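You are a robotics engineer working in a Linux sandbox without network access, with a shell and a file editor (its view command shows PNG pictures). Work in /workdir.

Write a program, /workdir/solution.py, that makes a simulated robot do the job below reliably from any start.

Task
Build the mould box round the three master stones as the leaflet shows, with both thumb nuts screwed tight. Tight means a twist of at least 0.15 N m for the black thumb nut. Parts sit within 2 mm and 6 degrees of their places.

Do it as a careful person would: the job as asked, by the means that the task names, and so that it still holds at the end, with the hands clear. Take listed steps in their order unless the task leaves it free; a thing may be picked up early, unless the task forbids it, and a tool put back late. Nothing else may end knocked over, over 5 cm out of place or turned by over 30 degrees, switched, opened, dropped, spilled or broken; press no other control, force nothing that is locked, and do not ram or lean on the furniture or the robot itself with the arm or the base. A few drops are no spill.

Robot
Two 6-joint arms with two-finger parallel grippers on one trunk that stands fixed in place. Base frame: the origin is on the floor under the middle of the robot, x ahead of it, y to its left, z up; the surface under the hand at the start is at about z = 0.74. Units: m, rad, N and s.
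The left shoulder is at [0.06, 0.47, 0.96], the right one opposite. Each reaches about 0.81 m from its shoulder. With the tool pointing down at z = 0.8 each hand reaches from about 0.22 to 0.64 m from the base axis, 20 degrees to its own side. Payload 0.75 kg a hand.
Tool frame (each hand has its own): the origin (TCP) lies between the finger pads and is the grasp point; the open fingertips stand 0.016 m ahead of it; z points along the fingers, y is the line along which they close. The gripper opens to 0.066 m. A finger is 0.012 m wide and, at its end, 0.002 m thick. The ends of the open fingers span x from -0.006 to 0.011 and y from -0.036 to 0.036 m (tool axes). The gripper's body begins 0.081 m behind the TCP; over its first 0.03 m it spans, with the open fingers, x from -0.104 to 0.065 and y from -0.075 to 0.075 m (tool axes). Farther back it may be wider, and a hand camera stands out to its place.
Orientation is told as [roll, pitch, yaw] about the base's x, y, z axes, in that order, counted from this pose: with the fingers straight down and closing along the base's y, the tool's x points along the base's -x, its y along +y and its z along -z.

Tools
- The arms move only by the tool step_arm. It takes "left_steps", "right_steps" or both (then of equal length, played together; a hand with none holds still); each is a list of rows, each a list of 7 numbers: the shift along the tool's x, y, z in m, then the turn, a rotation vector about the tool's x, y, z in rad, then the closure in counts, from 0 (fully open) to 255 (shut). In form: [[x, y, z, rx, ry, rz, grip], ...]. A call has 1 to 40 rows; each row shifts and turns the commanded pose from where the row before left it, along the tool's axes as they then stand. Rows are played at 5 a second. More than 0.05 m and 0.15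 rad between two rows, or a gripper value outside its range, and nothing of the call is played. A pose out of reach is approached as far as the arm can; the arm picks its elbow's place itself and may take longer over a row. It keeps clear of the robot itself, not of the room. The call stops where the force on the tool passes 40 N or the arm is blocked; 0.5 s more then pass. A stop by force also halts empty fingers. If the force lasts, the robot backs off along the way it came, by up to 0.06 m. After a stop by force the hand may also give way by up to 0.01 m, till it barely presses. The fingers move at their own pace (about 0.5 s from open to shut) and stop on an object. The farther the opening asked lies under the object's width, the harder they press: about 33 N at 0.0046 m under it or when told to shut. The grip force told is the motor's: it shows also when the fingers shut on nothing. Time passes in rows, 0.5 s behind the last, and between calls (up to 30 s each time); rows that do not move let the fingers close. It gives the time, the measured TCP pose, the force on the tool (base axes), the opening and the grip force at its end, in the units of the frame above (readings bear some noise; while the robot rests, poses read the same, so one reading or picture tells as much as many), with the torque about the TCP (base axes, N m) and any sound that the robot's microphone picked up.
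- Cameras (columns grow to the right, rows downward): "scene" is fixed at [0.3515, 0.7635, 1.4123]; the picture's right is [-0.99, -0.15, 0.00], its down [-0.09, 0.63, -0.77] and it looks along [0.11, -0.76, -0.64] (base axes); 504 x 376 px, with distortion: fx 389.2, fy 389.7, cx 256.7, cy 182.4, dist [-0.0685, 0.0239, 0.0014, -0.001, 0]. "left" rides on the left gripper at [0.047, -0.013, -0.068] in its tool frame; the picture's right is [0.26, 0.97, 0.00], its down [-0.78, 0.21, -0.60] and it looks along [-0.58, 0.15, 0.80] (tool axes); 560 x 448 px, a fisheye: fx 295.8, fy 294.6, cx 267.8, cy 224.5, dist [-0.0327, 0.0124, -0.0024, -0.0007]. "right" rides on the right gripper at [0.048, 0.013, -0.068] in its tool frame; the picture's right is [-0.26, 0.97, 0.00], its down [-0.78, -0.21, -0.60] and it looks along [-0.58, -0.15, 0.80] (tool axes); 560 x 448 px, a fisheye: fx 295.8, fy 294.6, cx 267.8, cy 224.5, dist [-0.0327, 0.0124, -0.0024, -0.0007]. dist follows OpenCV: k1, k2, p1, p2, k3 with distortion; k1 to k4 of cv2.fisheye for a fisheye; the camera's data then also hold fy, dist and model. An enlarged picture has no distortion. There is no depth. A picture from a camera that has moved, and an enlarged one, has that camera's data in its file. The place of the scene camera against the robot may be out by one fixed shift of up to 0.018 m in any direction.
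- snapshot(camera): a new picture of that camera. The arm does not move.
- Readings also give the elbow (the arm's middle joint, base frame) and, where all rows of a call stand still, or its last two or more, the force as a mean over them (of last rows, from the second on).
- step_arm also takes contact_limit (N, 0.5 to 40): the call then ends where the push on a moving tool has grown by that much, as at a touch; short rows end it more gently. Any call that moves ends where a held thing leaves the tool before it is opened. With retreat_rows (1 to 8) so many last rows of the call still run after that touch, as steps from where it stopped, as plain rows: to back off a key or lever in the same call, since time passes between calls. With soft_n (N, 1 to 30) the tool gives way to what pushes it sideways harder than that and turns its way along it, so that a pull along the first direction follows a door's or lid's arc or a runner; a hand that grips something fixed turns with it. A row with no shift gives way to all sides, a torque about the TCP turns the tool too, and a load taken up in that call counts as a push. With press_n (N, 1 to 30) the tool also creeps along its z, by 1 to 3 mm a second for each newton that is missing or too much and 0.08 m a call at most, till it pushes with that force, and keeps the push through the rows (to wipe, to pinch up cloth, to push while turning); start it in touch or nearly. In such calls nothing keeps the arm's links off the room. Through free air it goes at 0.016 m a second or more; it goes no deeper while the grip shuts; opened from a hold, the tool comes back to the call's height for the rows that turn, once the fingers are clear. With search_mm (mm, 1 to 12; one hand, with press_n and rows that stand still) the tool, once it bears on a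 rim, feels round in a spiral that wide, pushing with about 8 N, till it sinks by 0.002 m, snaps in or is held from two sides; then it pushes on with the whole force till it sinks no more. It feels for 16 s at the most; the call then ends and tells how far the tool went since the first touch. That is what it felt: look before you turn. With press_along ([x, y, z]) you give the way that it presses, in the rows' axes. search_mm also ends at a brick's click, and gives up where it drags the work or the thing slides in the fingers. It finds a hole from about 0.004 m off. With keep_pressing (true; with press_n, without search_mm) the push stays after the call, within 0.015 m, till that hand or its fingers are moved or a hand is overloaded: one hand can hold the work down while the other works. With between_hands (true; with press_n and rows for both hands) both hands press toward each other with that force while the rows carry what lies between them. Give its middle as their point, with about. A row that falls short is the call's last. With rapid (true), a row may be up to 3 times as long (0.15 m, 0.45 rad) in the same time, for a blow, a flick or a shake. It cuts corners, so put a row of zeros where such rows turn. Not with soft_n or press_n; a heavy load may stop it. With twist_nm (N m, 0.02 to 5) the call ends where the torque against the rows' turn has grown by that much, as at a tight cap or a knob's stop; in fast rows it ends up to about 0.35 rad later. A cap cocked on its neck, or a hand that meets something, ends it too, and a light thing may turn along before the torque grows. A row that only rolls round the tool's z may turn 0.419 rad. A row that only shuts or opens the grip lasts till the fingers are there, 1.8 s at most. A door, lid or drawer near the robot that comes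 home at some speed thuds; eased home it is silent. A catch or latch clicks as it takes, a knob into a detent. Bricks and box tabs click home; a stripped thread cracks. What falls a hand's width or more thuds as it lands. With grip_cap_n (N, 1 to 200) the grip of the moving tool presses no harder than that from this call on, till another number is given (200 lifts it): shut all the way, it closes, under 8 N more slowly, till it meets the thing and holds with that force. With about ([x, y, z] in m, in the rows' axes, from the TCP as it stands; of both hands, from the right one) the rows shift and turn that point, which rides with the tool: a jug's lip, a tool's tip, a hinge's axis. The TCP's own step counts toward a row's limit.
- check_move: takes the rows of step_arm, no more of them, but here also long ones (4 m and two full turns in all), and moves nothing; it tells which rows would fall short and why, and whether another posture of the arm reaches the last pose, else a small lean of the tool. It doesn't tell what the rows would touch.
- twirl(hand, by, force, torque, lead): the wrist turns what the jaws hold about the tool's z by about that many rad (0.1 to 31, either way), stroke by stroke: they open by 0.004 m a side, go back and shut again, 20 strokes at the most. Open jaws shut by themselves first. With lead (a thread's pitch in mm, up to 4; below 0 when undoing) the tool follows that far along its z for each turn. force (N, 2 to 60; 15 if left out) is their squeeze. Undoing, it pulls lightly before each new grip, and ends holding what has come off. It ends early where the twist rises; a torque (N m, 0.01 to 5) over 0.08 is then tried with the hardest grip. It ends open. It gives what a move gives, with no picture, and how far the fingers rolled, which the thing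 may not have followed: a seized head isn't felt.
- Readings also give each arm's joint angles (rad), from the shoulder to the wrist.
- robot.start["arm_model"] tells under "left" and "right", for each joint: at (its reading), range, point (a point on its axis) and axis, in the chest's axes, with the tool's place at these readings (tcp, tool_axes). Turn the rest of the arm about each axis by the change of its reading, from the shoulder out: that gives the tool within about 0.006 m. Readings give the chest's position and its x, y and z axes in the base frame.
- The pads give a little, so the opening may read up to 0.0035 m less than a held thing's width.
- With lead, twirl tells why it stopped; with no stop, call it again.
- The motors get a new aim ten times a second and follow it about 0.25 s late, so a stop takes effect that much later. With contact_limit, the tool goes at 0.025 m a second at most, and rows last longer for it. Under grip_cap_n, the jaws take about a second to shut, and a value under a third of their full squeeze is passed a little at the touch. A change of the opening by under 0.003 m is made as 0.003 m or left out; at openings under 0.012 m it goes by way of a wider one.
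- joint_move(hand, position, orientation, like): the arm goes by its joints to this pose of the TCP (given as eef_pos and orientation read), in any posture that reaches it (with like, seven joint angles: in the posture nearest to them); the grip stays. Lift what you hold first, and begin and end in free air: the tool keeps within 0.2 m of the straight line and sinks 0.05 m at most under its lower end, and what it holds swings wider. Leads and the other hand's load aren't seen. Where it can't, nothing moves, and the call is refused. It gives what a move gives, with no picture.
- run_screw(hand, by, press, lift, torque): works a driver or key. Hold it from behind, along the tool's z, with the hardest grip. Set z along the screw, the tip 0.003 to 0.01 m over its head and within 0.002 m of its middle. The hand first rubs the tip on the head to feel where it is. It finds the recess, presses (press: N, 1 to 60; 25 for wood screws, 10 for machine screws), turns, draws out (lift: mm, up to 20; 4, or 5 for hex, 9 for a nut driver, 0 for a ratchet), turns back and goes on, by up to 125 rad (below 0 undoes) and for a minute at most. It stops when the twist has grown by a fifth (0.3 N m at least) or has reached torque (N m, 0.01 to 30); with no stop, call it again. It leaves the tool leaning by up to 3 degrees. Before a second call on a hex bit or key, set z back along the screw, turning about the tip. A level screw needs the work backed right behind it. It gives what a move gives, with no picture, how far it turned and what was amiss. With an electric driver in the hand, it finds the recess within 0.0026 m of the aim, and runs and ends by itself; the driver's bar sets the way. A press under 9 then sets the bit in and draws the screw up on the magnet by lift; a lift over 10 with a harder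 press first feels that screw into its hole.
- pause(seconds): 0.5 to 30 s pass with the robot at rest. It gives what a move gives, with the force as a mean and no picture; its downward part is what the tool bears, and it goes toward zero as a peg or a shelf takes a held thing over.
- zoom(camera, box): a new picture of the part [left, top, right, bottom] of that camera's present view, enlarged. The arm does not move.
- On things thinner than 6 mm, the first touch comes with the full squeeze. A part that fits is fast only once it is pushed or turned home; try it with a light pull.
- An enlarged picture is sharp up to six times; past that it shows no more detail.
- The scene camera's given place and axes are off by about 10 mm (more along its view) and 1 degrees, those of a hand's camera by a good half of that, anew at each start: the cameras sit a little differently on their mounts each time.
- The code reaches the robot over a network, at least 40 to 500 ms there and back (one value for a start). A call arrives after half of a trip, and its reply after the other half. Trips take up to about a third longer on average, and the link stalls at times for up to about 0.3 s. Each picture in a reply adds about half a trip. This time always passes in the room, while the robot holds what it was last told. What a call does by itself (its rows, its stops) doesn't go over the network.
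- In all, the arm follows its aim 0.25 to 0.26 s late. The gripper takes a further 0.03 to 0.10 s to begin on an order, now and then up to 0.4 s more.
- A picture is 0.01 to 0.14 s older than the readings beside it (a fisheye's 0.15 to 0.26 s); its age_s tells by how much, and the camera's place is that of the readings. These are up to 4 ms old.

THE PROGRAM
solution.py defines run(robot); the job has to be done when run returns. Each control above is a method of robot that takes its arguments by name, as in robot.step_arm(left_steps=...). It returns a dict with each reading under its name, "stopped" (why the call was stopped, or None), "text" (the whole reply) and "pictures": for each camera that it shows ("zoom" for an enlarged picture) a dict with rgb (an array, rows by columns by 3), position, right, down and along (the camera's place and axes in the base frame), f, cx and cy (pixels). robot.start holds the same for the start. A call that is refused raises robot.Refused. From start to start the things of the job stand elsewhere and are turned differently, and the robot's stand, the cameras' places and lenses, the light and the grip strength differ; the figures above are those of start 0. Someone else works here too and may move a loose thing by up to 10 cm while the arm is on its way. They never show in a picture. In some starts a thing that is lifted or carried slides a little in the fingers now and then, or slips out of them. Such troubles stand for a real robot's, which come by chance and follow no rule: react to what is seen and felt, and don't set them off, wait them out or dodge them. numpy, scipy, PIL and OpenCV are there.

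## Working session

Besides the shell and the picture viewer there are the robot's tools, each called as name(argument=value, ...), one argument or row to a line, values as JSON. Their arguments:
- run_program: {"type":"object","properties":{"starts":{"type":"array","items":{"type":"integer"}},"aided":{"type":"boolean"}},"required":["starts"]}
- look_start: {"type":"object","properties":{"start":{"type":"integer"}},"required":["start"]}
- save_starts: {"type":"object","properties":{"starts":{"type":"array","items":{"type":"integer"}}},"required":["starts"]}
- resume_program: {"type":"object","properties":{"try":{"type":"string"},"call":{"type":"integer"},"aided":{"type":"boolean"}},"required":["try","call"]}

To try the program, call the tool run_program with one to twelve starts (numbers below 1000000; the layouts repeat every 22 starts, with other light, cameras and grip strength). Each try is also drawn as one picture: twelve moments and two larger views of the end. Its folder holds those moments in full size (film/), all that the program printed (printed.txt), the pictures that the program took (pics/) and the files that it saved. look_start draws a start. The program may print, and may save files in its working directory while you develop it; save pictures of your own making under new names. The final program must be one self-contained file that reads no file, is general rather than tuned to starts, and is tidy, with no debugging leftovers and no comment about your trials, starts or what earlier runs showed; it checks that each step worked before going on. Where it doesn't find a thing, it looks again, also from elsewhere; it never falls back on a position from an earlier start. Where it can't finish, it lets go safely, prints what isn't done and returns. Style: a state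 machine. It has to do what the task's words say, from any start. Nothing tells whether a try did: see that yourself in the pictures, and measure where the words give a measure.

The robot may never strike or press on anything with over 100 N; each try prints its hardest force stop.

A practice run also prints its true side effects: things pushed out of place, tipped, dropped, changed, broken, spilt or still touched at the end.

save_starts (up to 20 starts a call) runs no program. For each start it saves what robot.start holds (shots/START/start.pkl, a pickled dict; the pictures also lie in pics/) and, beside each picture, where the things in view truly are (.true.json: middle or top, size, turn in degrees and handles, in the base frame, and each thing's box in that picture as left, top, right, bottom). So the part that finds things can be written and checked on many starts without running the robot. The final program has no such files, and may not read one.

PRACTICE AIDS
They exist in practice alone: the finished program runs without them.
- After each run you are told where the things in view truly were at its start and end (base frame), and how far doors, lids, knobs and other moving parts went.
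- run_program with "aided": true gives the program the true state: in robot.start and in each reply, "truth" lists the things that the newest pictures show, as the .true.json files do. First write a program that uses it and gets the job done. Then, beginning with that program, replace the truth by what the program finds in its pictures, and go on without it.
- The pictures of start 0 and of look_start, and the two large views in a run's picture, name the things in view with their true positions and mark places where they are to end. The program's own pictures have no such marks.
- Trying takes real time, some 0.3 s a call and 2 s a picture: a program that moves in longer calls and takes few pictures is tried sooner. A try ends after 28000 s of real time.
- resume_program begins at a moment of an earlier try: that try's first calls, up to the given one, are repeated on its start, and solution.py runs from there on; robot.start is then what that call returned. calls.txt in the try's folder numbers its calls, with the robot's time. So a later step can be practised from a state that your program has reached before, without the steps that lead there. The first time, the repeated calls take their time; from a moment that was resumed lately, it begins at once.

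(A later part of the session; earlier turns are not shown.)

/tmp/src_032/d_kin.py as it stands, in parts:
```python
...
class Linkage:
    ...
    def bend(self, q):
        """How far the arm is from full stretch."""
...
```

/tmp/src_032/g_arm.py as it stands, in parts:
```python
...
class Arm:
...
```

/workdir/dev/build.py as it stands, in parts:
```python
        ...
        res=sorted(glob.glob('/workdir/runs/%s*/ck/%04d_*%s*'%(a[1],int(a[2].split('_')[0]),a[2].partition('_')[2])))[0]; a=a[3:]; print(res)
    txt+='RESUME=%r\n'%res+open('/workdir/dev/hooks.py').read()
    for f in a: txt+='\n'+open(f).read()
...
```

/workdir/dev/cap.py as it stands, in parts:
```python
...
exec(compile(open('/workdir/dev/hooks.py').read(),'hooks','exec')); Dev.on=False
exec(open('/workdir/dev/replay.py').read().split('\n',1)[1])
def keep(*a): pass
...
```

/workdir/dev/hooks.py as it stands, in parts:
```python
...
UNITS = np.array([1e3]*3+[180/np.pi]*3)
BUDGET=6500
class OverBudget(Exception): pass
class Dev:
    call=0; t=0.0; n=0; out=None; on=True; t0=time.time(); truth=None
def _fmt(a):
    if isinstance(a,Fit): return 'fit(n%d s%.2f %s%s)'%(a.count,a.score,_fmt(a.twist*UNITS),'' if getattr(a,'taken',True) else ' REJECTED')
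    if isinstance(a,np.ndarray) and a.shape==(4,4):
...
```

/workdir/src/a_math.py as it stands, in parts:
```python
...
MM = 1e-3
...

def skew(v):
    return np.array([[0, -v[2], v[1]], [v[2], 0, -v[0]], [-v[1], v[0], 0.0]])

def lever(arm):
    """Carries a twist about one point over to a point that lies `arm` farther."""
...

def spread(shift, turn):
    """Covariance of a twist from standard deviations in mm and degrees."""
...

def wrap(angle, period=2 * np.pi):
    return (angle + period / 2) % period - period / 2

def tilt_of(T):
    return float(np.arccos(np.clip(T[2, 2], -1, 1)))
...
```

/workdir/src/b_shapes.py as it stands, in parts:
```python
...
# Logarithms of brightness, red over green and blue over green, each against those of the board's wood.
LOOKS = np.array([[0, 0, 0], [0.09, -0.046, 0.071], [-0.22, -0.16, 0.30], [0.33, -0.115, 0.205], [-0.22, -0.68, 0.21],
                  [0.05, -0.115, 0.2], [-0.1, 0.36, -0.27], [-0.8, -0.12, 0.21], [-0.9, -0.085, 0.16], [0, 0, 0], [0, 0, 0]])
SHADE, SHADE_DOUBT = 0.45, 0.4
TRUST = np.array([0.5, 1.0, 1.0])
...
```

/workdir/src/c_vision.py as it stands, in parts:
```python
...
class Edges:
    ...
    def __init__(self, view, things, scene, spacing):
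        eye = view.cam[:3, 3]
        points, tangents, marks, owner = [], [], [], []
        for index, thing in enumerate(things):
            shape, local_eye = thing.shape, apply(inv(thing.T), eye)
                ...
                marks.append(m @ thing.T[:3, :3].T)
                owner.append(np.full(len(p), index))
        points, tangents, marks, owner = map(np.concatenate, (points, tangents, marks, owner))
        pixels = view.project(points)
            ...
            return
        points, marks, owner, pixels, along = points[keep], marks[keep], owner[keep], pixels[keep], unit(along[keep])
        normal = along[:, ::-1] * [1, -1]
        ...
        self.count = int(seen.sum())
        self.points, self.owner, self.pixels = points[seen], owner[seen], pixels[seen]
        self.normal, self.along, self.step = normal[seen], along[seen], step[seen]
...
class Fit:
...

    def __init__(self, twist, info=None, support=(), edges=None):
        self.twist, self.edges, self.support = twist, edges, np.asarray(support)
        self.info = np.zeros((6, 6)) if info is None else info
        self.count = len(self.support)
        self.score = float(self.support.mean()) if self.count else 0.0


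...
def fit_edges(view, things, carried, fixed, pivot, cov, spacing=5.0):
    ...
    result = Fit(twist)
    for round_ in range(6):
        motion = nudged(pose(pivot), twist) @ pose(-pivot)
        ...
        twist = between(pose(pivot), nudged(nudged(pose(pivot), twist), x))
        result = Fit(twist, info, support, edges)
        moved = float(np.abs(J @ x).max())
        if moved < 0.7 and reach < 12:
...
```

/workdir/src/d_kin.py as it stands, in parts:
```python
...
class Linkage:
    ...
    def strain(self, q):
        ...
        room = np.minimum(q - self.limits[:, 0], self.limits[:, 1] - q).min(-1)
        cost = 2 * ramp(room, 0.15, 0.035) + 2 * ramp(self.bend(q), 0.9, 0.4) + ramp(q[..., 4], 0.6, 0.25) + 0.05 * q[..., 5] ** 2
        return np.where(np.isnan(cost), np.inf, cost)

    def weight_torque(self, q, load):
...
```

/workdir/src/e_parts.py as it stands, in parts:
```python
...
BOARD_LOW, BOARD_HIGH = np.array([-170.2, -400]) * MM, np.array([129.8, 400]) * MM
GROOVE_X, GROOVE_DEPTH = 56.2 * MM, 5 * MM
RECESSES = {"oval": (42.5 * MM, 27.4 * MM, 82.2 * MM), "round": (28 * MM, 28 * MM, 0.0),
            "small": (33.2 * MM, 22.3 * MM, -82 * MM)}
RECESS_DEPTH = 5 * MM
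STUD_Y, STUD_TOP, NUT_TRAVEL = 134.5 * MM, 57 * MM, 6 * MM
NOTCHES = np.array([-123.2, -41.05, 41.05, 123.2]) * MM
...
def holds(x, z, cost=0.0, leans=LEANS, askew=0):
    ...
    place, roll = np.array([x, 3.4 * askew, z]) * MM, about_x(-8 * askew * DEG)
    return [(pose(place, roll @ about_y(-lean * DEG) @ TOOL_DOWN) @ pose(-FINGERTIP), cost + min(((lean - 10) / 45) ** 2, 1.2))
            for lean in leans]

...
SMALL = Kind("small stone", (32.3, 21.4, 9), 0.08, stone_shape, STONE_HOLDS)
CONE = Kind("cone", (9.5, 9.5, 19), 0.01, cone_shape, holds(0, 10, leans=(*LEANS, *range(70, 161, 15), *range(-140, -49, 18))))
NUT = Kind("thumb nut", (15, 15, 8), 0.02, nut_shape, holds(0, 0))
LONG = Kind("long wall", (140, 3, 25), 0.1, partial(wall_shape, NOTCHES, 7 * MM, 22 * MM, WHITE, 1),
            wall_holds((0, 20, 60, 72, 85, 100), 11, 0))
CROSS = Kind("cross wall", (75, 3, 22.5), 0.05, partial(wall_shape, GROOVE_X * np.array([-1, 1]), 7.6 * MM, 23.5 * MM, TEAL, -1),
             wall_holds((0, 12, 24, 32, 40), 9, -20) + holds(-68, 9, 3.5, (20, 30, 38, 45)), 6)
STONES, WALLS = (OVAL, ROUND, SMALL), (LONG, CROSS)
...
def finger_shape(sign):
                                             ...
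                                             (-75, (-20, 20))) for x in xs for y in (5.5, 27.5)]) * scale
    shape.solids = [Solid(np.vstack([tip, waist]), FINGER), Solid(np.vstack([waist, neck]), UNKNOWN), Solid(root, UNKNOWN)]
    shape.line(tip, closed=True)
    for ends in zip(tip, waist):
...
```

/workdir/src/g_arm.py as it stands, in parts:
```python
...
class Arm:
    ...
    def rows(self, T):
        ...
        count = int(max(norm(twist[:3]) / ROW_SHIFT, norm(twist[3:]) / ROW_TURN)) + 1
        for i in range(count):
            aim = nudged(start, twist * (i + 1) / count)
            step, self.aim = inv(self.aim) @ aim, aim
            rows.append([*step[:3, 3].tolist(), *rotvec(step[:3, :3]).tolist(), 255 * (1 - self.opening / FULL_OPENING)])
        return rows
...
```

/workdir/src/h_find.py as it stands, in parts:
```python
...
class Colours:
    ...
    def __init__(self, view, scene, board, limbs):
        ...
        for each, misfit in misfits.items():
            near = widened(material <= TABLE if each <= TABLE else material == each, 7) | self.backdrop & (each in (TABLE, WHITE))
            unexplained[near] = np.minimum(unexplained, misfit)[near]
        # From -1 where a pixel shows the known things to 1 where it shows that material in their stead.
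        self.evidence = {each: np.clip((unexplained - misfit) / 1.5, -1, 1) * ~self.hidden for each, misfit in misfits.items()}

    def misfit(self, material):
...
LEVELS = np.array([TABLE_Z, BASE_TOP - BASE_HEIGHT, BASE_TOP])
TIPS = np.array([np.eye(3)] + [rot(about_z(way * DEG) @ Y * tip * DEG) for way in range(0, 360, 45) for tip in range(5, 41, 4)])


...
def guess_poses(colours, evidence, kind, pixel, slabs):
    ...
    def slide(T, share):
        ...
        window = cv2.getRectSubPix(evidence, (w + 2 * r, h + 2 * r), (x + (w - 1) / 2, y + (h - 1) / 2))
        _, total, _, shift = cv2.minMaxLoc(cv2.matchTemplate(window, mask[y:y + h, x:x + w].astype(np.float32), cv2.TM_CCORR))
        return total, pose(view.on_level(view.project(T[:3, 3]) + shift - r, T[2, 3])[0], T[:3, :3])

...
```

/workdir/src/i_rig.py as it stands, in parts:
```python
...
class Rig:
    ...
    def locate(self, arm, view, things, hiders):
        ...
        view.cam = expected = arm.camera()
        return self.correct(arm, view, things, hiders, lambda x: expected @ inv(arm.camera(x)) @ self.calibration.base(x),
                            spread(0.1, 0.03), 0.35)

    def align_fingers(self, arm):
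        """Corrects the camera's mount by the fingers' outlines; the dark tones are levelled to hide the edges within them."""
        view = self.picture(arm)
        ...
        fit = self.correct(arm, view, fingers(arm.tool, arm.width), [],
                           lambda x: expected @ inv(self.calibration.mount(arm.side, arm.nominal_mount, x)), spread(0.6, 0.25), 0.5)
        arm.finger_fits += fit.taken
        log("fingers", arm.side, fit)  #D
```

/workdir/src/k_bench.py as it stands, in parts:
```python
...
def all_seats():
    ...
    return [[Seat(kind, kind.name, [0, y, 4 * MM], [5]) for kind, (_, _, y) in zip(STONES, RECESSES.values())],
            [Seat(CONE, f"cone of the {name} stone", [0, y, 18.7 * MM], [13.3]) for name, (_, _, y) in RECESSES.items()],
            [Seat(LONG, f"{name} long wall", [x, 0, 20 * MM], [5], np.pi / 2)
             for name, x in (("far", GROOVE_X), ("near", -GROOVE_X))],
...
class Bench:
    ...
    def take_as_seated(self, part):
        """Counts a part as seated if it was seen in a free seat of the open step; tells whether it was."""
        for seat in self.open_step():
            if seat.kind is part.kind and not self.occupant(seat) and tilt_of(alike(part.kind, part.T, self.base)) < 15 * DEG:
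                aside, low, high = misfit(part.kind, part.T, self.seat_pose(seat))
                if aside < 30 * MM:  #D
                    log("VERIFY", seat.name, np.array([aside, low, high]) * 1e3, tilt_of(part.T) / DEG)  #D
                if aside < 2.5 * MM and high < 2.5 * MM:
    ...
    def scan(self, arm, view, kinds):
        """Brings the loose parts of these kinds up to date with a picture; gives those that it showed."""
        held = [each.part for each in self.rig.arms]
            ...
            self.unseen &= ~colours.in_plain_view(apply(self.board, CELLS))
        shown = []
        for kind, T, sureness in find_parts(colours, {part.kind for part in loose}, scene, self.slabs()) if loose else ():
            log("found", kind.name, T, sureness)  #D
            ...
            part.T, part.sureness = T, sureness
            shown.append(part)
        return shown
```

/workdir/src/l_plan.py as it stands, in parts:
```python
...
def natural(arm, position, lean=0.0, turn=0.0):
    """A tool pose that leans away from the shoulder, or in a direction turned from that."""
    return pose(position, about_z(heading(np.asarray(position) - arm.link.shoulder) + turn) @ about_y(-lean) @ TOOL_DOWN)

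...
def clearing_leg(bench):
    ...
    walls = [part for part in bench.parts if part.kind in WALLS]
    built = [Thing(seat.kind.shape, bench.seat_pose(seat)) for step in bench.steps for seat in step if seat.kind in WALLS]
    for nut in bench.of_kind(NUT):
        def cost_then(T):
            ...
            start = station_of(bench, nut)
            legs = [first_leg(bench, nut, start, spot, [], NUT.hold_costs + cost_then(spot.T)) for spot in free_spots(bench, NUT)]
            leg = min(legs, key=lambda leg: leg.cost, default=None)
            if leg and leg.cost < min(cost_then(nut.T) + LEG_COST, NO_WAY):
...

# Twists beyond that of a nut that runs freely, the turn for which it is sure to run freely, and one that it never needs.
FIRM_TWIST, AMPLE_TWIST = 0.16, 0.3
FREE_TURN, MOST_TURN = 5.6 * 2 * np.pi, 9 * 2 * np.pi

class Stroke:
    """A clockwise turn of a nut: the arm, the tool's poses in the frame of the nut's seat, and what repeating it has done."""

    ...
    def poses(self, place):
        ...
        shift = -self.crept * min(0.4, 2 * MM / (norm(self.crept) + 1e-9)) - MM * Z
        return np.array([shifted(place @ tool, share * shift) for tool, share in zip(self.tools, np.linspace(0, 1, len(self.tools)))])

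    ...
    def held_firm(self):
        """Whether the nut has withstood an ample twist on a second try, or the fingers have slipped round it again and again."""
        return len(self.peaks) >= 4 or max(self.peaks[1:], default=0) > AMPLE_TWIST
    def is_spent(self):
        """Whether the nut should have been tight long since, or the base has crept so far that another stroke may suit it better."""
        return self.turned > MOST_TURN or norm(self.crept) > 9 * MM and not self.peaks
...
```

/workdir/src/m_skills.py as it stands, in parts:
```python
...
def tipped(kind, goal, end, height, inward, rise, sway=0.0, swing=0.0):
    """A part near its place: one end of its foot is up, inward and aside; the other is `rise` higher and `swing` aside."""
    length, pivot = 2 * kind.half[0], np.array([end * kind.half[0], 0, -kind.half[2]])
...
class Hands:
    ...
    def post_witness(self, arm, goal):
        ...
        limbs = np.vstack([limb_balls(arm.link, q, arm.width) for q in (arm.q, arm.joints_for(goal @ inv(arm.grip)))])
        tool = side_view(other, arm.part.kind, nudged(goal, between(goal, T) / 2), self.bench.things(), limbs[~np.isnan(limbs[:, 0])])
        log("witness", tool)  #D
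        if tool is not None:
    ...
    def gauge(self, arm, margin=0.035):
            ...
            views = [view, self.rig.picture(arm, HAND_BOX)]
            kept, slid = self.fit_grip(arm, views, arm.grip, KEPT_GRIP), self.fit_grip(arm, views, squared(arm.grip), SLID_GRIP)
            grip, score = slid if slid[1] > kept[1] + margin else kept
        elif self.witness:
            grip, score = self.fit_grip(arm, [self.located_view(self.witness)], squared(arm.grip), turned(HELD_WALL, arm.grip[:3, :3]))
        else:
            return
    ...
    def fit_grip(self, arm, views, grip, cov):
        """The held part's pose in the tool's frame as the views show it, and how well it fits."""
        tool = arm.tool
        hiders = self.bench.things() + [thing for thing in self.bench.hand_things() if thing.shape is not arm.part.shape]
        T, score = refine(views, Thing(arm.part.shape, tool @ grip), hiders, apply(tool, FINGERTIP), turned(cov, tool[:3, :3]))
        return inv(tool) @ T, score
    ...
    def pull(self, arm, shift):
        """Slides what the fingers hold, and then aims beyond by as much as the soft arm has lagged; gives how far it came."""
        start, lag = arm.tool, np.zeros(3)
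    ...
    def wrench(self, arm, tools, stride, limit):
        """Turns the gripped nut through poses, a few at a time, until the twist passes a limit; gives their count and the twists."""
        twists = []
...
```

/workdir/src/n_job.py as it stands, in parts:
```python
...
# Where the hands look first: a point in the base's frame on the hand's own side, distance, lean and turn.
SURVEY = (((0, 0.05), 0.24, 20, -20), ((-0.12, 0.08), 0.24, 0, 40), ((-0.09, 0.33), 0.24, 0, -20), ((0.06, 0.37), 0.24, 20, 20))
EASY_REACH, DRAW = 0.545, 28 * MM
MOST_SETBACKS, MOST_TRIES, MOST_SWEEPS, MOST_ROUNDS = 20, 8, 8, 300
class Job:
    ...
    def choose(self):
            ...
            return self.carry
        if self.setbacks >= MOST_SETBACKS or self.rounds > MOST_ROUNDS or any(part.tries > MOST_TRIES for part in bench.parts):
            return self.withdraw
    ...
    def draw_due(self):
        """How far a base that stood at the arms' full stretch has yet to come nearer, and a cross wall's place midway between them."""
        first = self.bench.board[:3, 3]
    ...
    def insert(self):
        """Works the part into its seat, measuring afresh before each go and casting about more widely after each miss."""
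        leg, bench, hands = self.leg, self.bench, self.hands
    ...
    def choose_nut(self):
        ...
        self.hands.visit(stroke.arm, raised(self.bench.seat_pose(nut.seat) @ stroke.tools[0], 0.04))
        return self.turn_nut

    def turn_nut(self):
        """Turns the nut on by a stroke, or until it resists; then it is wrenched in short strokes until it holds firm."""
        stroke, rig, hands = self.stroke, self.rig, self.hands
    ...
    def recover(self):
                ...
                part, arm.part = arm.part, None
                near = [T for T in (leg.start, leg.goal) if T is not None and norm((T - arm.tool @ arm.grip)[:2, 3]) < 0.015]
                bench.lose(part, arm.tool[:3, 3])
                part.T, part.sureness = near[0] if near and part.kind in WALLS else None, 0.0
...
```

```bash
cd /workdir; python - <<'E'
exec(open('/workdir/dev/sub.py').read())
cut('src/a_math.py','def lever(','def spread(','')
cut('src/a_math.py','def skew(','def spread(','')
cut('src/a_math.py','def wrap(','def tilt_of(','')
sub('dev/hooks.py','BUDGET=6500\n','BUDGET=6500\ndef wrap(angle, period=2 * np.pi): return (angle + period / 2) % period - period / 2\n')
sub('src/e_parts.py','GROOVE_X, GROOVE_DEPTH = 56.2 * MM, 5 * MM','GROOVE_X = 56.2 * MM')
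sub('src/e_parts.py','RECESS_DEPTH = 5 * MM\n','')
sub('src/c_vision.py','for round_ in range(6)','for _ in range(6)')
sub('src/c_vision.py','''        points, tangents, marks, owner = [], [], [], []
        for index, thing in enumerate(things):''','''        points, tangents, marks = [], [], []
        for thing in things:''')
sub('src/c_vision.py','''                owner.append(np.full(len(p), index))
        points, tangents, marks, owner = map(np.concatenate, (points, tangents, marks, owner))''','''        points, tangents, marks = map(np.concatenate, (points, tangents, marks))''')
sub('src/c_vision.py','points, marks, owner, pixels, along = points[keep], marks[keep], owner[keep], pixels[keep], unit(along[keep])','points, marks, pixels, along = points[keep], marks[keep], pixels[keep], unit(along[keep])')
sub('src/c_vision.py','self.points, self.owner, self.pixels = points[seen], owner[seen], pixels[seen]','self.points, self.pixels = points[seen], pixels[seen]')
sub('src/c_vision.py','''    def __init__(self, twist, info=None, support=(), edges=None):
        self.twist, self.edges, self.support = twist, edges, np.asarray(support)
        self.info = np.zeros((6, 6)) if info is None else info
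        self.count = len(self.support)
        self.score = float(self.support.mean()) if self.count else 0.0
''','''    def __init__(self, twist, info=None, support=()):
        self.twist, self.info = twist, np.zeros((6, 6)) if info is None else info
        self.count, self.taken = len(support), False
        self.score = float(np.mean(support)) if self.count else 0.0
        self.edges, self.support = None, support  #D
''')
sub('src/c_vision.py','''        result = Fit(twist, info, support, edges)
''','''        result = Fit(twist, info, support)
        result.edges = edges  #D
''')
sub('dev/hooks.py',"'' if getattr(a,'taken',True) else ' REJECTED'","'' if a.taken else ' REJECTED'")
sub('src/k_bench.py','''                aside, low, high = misfit(part.kind, part.T, self.seat_pose(seat))
''','''                aside, _, high = misfit(part.kind, part.T, self.seat_pose(seat))
''')
sub('src/k_bench.py','np.array([aside, low, high]) * 1e3, tilt_of','np.array([aside, _, high]) * 1e3, tilt_of')
# ---- long lines
sub('src/b_shapes.py','''LOOKS = np.array([[0, 0, 0], [0.09, -0.046, 0.071], [-0.22, -0.16, 0.30], [0.33, -0.115, 0.205], [-0.22, -0.68, 0.21],
                  [0.05, -0.115, 0.2], [-0.1, 0.36, -0.27], [-0.8, -0.12, 0.21], [-0.9, -0.085, 0.16], [0, 0, 0], [0, 0, 0]])''',
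'''LOOKS = np.array([[0, 0, 0], [0.09, -0.046, 0.071], [-0.22, -0.16, 0.30], [0.33, -0.115, 0.205],
                  [-0.22, -0.68, 0.21], [0.05, -0.115, 0.2], [-0.1, 0.36, -0.27], [-0.8, -0.12, 0.21],
                  [-0.9, -0.085, 0.16], [0, 0, 0], [0, 0, 0]])''')
sub('src/d_kin.py','''        cost = 2 * ramp(room, 0.15, 0.035) + 2 * ramp(self.bend(q), 0.9, 0.4) + ramp(q[..., 4], 0.6, 0.25) + 0.05 * q[..., 5] ** 2
''','''        cost = 2 * ramp(room, 0.15, 0.035) + 2 * ramp(self.bend(q), 0.9, 0.4)
        cost = cost + ramp(q[..., 4], 0.6, 0.25) + 0.05 * q[..., 5] ** 2
''')
sub('src/e_parts.py','''    return [(pose(place, roll @ about_y(-lean * DEG) @ TOOL_DOWN) @ pose(-FINGERTIP), cost + min(((lean - 10) / 45) ** 2, 1.2))
            for lean in leans]''','''    return [(pose(place, roll @ about_y(-lean * DEG) @ TOOL_DOWN) @ pose(-FINGERTIP),
             cost + min(((lean - 10) / 45) ** 2, 1.2)) for lean in leans]''')
sub('src/e_parts.py','''cone_shape, holds(0, 10, leans=(*LEANS''','''cone_shape,
            holds(0, 10, leans=(*LEANS''')
sub('src/e_parts.py','''0.05, partial(wall_shape, GROOVE_X''','''0.05,
             partial(wall_shape, GROOVE_X''')
sub('src/e_parts.py','''Solid(np.vstack([waist, neck]), UNKNOWN), Solid(root, UNKNOWN)]''','''Solid(np.vstack([waist, neck]), UNKNOWN),
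                    Solid(root, UNKNOWN)]''')
sub('src/g_arm.py','''        for i in range(count):
            aim = nudged''','''        closure = 255 * (1 - self.opening / FULL_OPENING)
        for i in range(count):
            aim = nudged''')
sub('src/g_arm.py','''.tolist(), 255 * (1 - self.opening / FULL_OPENING)])''','''.tolist(), closure])''')
sub('src/h_find.py','''            near = widened(material <= TABLE if each <= TABLE else material == each, 7) | self.backdrop & (each in (TABLE, WHITE))
''','''            near = widened(material <= TABLE if each <= TABLE else material == each, 7)
            near |= self.backdrop & (each in (TABLE, WHITE))
''')
sub('src/h_find.py','''* ~self.hidden for each, misfit in misfits.items()}''','''* ~self.hidden
                         for each, misfit in misfits.items()}''')
sub('src/h_find.py','''tip * DEG) for way in range(0, 360, 45) for tip''','''tip * DEG)
                               for way in range(0, 360, 45) for tip''')
sub('src/h_find.py','''        _, total, _, shift = cv2.minMaxLoc(cv2.matchTemplate(window, mask[y:y + h, x:x + w].astype(np.float32), cv2.TM_CCORR))
''','''        totals = cv2.matchTemplate(window, mask[y:y + h, x:x + w].astype(np.float32), cv2.TM_CCORR)
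        _, total, _, shift = cv2.minMaxLoc(totals)
''')
sub('src/i_rig.py','''        return self.correct(arm, view, things, hiders, lambda x: expected @ inv(arm.camera(x)) @ self.calibration.base(x),
                            spread(0.1, 0.03), 0.35)''','''        return self.correct(arm, view, things, hiders,
                            lambda x: expected @ inv(arm.camera(x)) @ self.calibration.base(x), spread(0.1, 0.03), 0.35)''')
sub('src/i_rig.py','''"""Corrects the camera's mount by the fingers' outlines; the dark tones are levelled to hide the edges within them."""''','''"""Corrects the camera's mount by the fingers' outlines; dark tones are levelled to hide their inner edges."""''')
sub('src/i_rig.py','''arm.nominal_mount, x)), spread(0.6, 0.25), 0.5)''','''arm.nominal_mount, x)),
                           spread(0.6, 0.25), 0.5)''')
sub('src/k_bench.py','''[0, y, 18.7 * MM], [13.3]) for name''','''[0, y, 18.7 * MM], [13.3])
             for name''')
sub('src/k_bench.py','''        for seat in self.open_step():
            if seat.kind is part.kind and not self.occupant(seat) and tilt_of(alike(part.kind, part.T, self.base)) < 15 * DEG:''','''        upright = tilt_of(alike(part.kind, part.T, self.base)) < 15 * DEG
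        for seat in self.open_step():
            if upright and seat.kind is part.kind and not self.occupant(seat):''')
sub('src/k_bench.py','''        shown = []
        for kind, T, sureness in find_parts(colours, {part.kind for part in loose}, scene, self.slabs()) if loose else ():''','''        found = find_parts(colours, {part.kind for part in loose}, scene, self.slabs()) if loose else ()
        shown = []
        for kind, T, sureness in found:''')
sub('src/k_bench.py','''of these kinds up to date with a picture; gives those that it showed."""''','''of these kinds up to date with a picture."""''')
sub('src/k_bench.py','''            shown.append(part)
        return shown''','''            shown.append(part)''')
sub('src/l_plan.py','''    return pose(position, about_z(heading(np.asarray(position) - arm.link.shoulder) + turn) @ about_y(-lean) @ TOOL_DOWN)''','''    away = heading(np.asarray(position) - arm.link.shoulder)
    return pose(position, about_z(away + turn) @ about_y(-lean) @ TOOL_DOWN)''')
sub('src/l_plan.py','''bench.seat_pose(seat)) for step in bench.steps for seat in step if seat.kind in WALLS]''','''bench.seat_pose(seat))
             for step in bench.steps for seat in step if seat.kind in WALLS]''')
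sub('src/l_plan.py','''cost_then(spot.T)) for spot in free_spots(bench, NUT)]''','''cost_then(spot.T))
                    for spot in free_spots(bench, NUT)]''')
sub('src/l_plan.py','''# Twists beyond that of a nut that runs freely, the turn for which it is sure to run freely, and one that it never needs.
FIRM_TWIST, AMPLE_TWIST = 0.16, 0.3
''','''# Twists beyond that of a nut that runs freely.
FIRM_TWIST, AMPLE_TWIST = 0.16, 0.3
# The turn for which a nut is sure to run freely, and one that it never needs.
''')
sub('src/l_plan.py','''"""A clockwise turn of a nut: the arm, the tool's poses in the frame of the nut's seat, and what repeating it has done."""''','''"""A clockwise turn of a nut: the arm, the tool's poses in the seat's frame, and what repeating it has done."""''')
sub('src/l_plan.py','''        return np.array([shifted(place @ tool, share * shift) for tool, share in zip(self.tools, np.linspace(0, 1, len(self.tools)))])''','''        shares = np.linspace(0, 1, len(self.tools))
        return np.array([shifted(place @ tool, share * shift) for tool, share in zip(self.tools, shares)])''')
sub('src/l_plan.py','''"""Whether the nut has withstood an ample twist on a second try, or the fingers have slipped round it again and again."""''','''"""Whether the nut has withstood an ample twist on a second try, or the fingers keep slipping round it."""''')
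sub('src/l_plan.py','''"""Whether the nut should have been tight long since, or the base has crept so far that another stroke may suit it better."""''','''"""Whether the nut should long be tight, or the base has crept so far that another stroke may suit better."""''')
sub('src/m_skills.py','''"""A part near its place: one end of its foot is up, inward and aside; the other is `rise` higher and `swing` aside."""''','''"""A part near its place: one end of its foot is up, inward and aside, the other `rise` higher and `swing` aside."""''')
sub('src/m_skills.py','''        tool = side_view(other, arm.part.kind, nudged(goal, between(goal, T) / 2), self.bench.things(), limbs[~np.isnan(limbs[:, 0])])
''','''        limbs = limbs[~np.isnan(limbs[:, 0])]
        tool = side_view(other, arm.part.kind, nudged(goal, between(goal, T) / 2), self.bench.things(), limbs)
''')
sub('src/m_skills.py','''            kept, slid = self.fit_grip(arm, views, arm.grip, KEPT_GRIP), self.fit_grip(arm, views, squared(arm.grip), SLID_GRIP)
''','''            kept = self.fit_grip(arm, views, arm.grip, KEPT_GRIP)
            slid = self.fit_grip(arm, views, squared(arm.grip), SLID_GRIP)
''')
sub('src/m_skills.py','''            grip, score = self.fit_grip(arm, [self.located_view(self.witness)], squared(arm.grip), turned(HELD_WALL, arm.grip[:3, :3]))
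''','''            views = [self.located_view(self.witness)]
            grip, score = self.fit_grip(arm, views, squared(arm.grip), turned(HELD_WALL, arm.grip[:3, :3]))
''')
sub('src/m_skills.py','''        tool = arm.tool
        hiders = self.bench.things() + [thing for thing in self.bench.hand_things() if thing.shape is not arm.part.shape]
        T, score = refine(views, Thing(arm.part.shape, tool @ grip), hiders, apply(tool, FINGERTIP), turned(cov, tool[:3, :3]))''','''        tool, shape = arm.tool, arm.part.shape
        hiders = self.bench.things() + [thing for thing in self.bench.hand_things() if thing.shape is not shape]
        T, score = refine(views, Thing(shape, tool @ grip), hiders, apply(tool, FINGERTIP), turned(cov, tool[:3, :3]))''')
sub('src/m_skills.py','''"""Slides what the fingers hold, and then aims beyond by as much as the soft arm has lagged; gives how far it came."""''','''"""Slides what the fingers hold, then aims beyond by as much as the arm has lagged; gives how far it came."""''')
sub('src/m_skills.py','''"""Turns the gripped nut through poses, a few at a time, until the twist passes a limit; gives their count and the twists."""''','''"""Turns the nut through poses, a few at a time, up to a limit of twist; gives their count and the twists."""''')
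sub('src/n_job.py','''((-0.12, 0.08), 0.24, 0, 40), ((-0.09''','''((-0.12, 0.08), 0.24, 0, 40),
          ((-0.09''')
sub('src/n_job.py','''        if self.setbacks >= MOST_SETBACKS or self.rounds > MOST_ROUNDS or any(part.tries > MOST_TRIES for part in bench.parts):''','''        tries = max(part.tries for part in bench.parts)
        if self.setbacks >= MOST_SETBACKS or self.rounds > MOST_ROUNDS or tries > MOST_TRIES:''')
sub('src/n_job.py','''"""How far a base that stood at the arms' full stretch has yet to come nearer, and a cross wall's place midway between them."""''','''"""The shift that brings a far base into easy reach, with a cross wall's seat midway between the arms."""''')
sub('src/n_job.py','''"""Works the part into its seat, measuring afresh before each go and casting about more widely after each miss."""''','''"""Works the part into its seat, measuring afresh before each go and casting about more after each miss."""''')
sub('src/n_job.py','''"""Turns the nut on by a stroke, or until it resists; then it is wrenched in short strokes until it holds firm."""''','''"""Turns the nut on by a stroke; once it resists, it is wrenched in short strokes until it holds firm."""''')
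sub('src/n_job.py','''                near = [T for T in (leg.start, leg.goal) if T is not None and norm(''','''                near = [T for T in (leg.start, leg.goal)
                        if T is not None and norm(''')
E
grep -n "skew\|wrap(" src/*.py; python dev/build.py --final; python dev/lint.py
cat > dev/same.py <<'E'
# replays each state of a run with the present code and tells where the calls differ from the recorded ones
import sys,os
exec(open('/workdir/dev/replay.py').read()); cv2.setNumThreads(1)
def keep(*a): pass
def log(*a): pass
class Differs(Exception): pass
class Strict(Replay):
    def __getattr__(s,name):
        def call(**kw):
            Dev.call+=1; n,old,_=s.r[Dev.call]
            if n!=name or old.keys()!=kw.keys(): raise Differs(Dev.call,name,n)
            for k in kw:
                if not isinstance(kw[k],str) and (np.shape(kw[k])!=np.shape(old[k]) or np.abs(np.array(kw[k])-old[k]).max()>2e-4): raise Differs(Dev.call,name,k)
            return s.reply(Dev.call)
        return call
R=Strict(sys.argv[1]); ok=collections=0
for f in sorted(glob.glob(R.dir+'/ck/*')):
    c,st=os.path.basename(f)[:-4].split('_',1)
    if st=='turn_nut' and int(c)%7: continue
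    job=R.job(int(c),st)
    try: getattr(job,st)(); ok+=1
    except Exception as e: print(c,st,repr(e)[:90])
print('same',ok)
E
export OMP_NUM_THREADS=1 OPENBLAS_NUM_THREADS=1; python dev/same.py 032_start62 > /tmp/s1.txt 2>&1 & python dev/same.py 032_start60 > /tmp/s2.txt 2>&1; wait; cat /tmp/s1.txt /tmp/s2.txt
```

```text
src/e_parts.py:96:def holds(x, z, cost=0.0, leans=LEANS, askew=0):
src/e_parts.py:97:    """Tool poses, with their costs, that have the fingertips at x and z on a part; askew, one finger comes closer."""
src/e_parts.py:98:    place, roll = np.array([x, 3.4 * askew, z]) * MM, about_x(-8 * askew * DEG)
src/e_parts.py:122:STONE_HOLDS = holds(0, 4.5) + holds(0, 3, 4, askew=1) + holds(0, 3, 4, askew=-1)
src/l_plan.py:51:    """A seat as a station; a hold that is askew won't do there."""
unused names {'PASSING', 'JOINTS', 'PASSING_COV', 'FOOT', 'MOUNT'}
undefined {'pace'}
unused attrs set()
0223 approach Differs(227, 'zoom', 'box')
0296 approach Differs(300, 'zoom', 'box')
0392 insert Differs(415, 'step_arm', 'right_steps')
same 166
0234 approach Differs(240, 'zoom', 'box')
0279 insert Differs(301, 'step_arm', 'left_steps')
0365 insert Differs(388, 'step_arm', 'left_steps')
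same 108
```

```bash
cd /workdir; python - <<'E'
p='/workdir/src/a_math.py'; s=open(p).read()
open(p,'w').write('''"""Builds the mould box in the leaflet's order: stones, cones, long walls, cross walls and thumb nuts.

The hands' cameras find the base and the parts, and every picture of the base also corrects the arms' soft readings.
Each part is carried by the arm and the hold that suit it best, worked into its seat and looked at once it is let go.
The nuts are turned stroke by stroke until they withstand the twist. The state machine is the class Job, at the end.
"""

'''+s)
E
python dev/build.py --final; python dev/lint.py; grep -n "#" solution.py | grep -v "# -----" | cut -c1-150; grep -n "print(" solution.py; cp solution.py /tmp/final_A.py; rm -rf /tmp/src_A; cp -r src /tmp/src_A; df -h /workdir /tmp | tail -2; du -sh runs
```

```text
unused names {'PASSING_COV', 'FOOT', 'JOINTS', 'PASSING', 'MOUNT'}
undefined {'pace'}
unused attrs set()
120:# Logarithms of brightness, red over green and blue over green, each against those of the board's wood.
709:# The strip between the base's near edge and its near groove, by which the base can be drawn along.
968:# For each material: how far its hues scatter, and the least and most brightness that it shows.
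1005:        # From -1 where a pixel shows the known things to 1 where it shows that material in their stead.
1395:# Points over the work area, in the board's frame, by which the search keeps track of what it has seen.
1686:# Twists beyond that of a nut that runs freely.
1688:# The turn for which a nut is sure to run freely, and one that it never needs.
2048:# Where the hands look first: a point in the base's frame on the hand's own side, distance, lean and turn.
2071:                print("Setback:", setback)
2382:        print("Not done: " + "; ".join(undone) if undone else "The mould box is built and both nuts are tight.")
/dev/vda        252G   19G   63G  24% /
/dev/vda        252G   19G   63G  24% /
17G	runs
```

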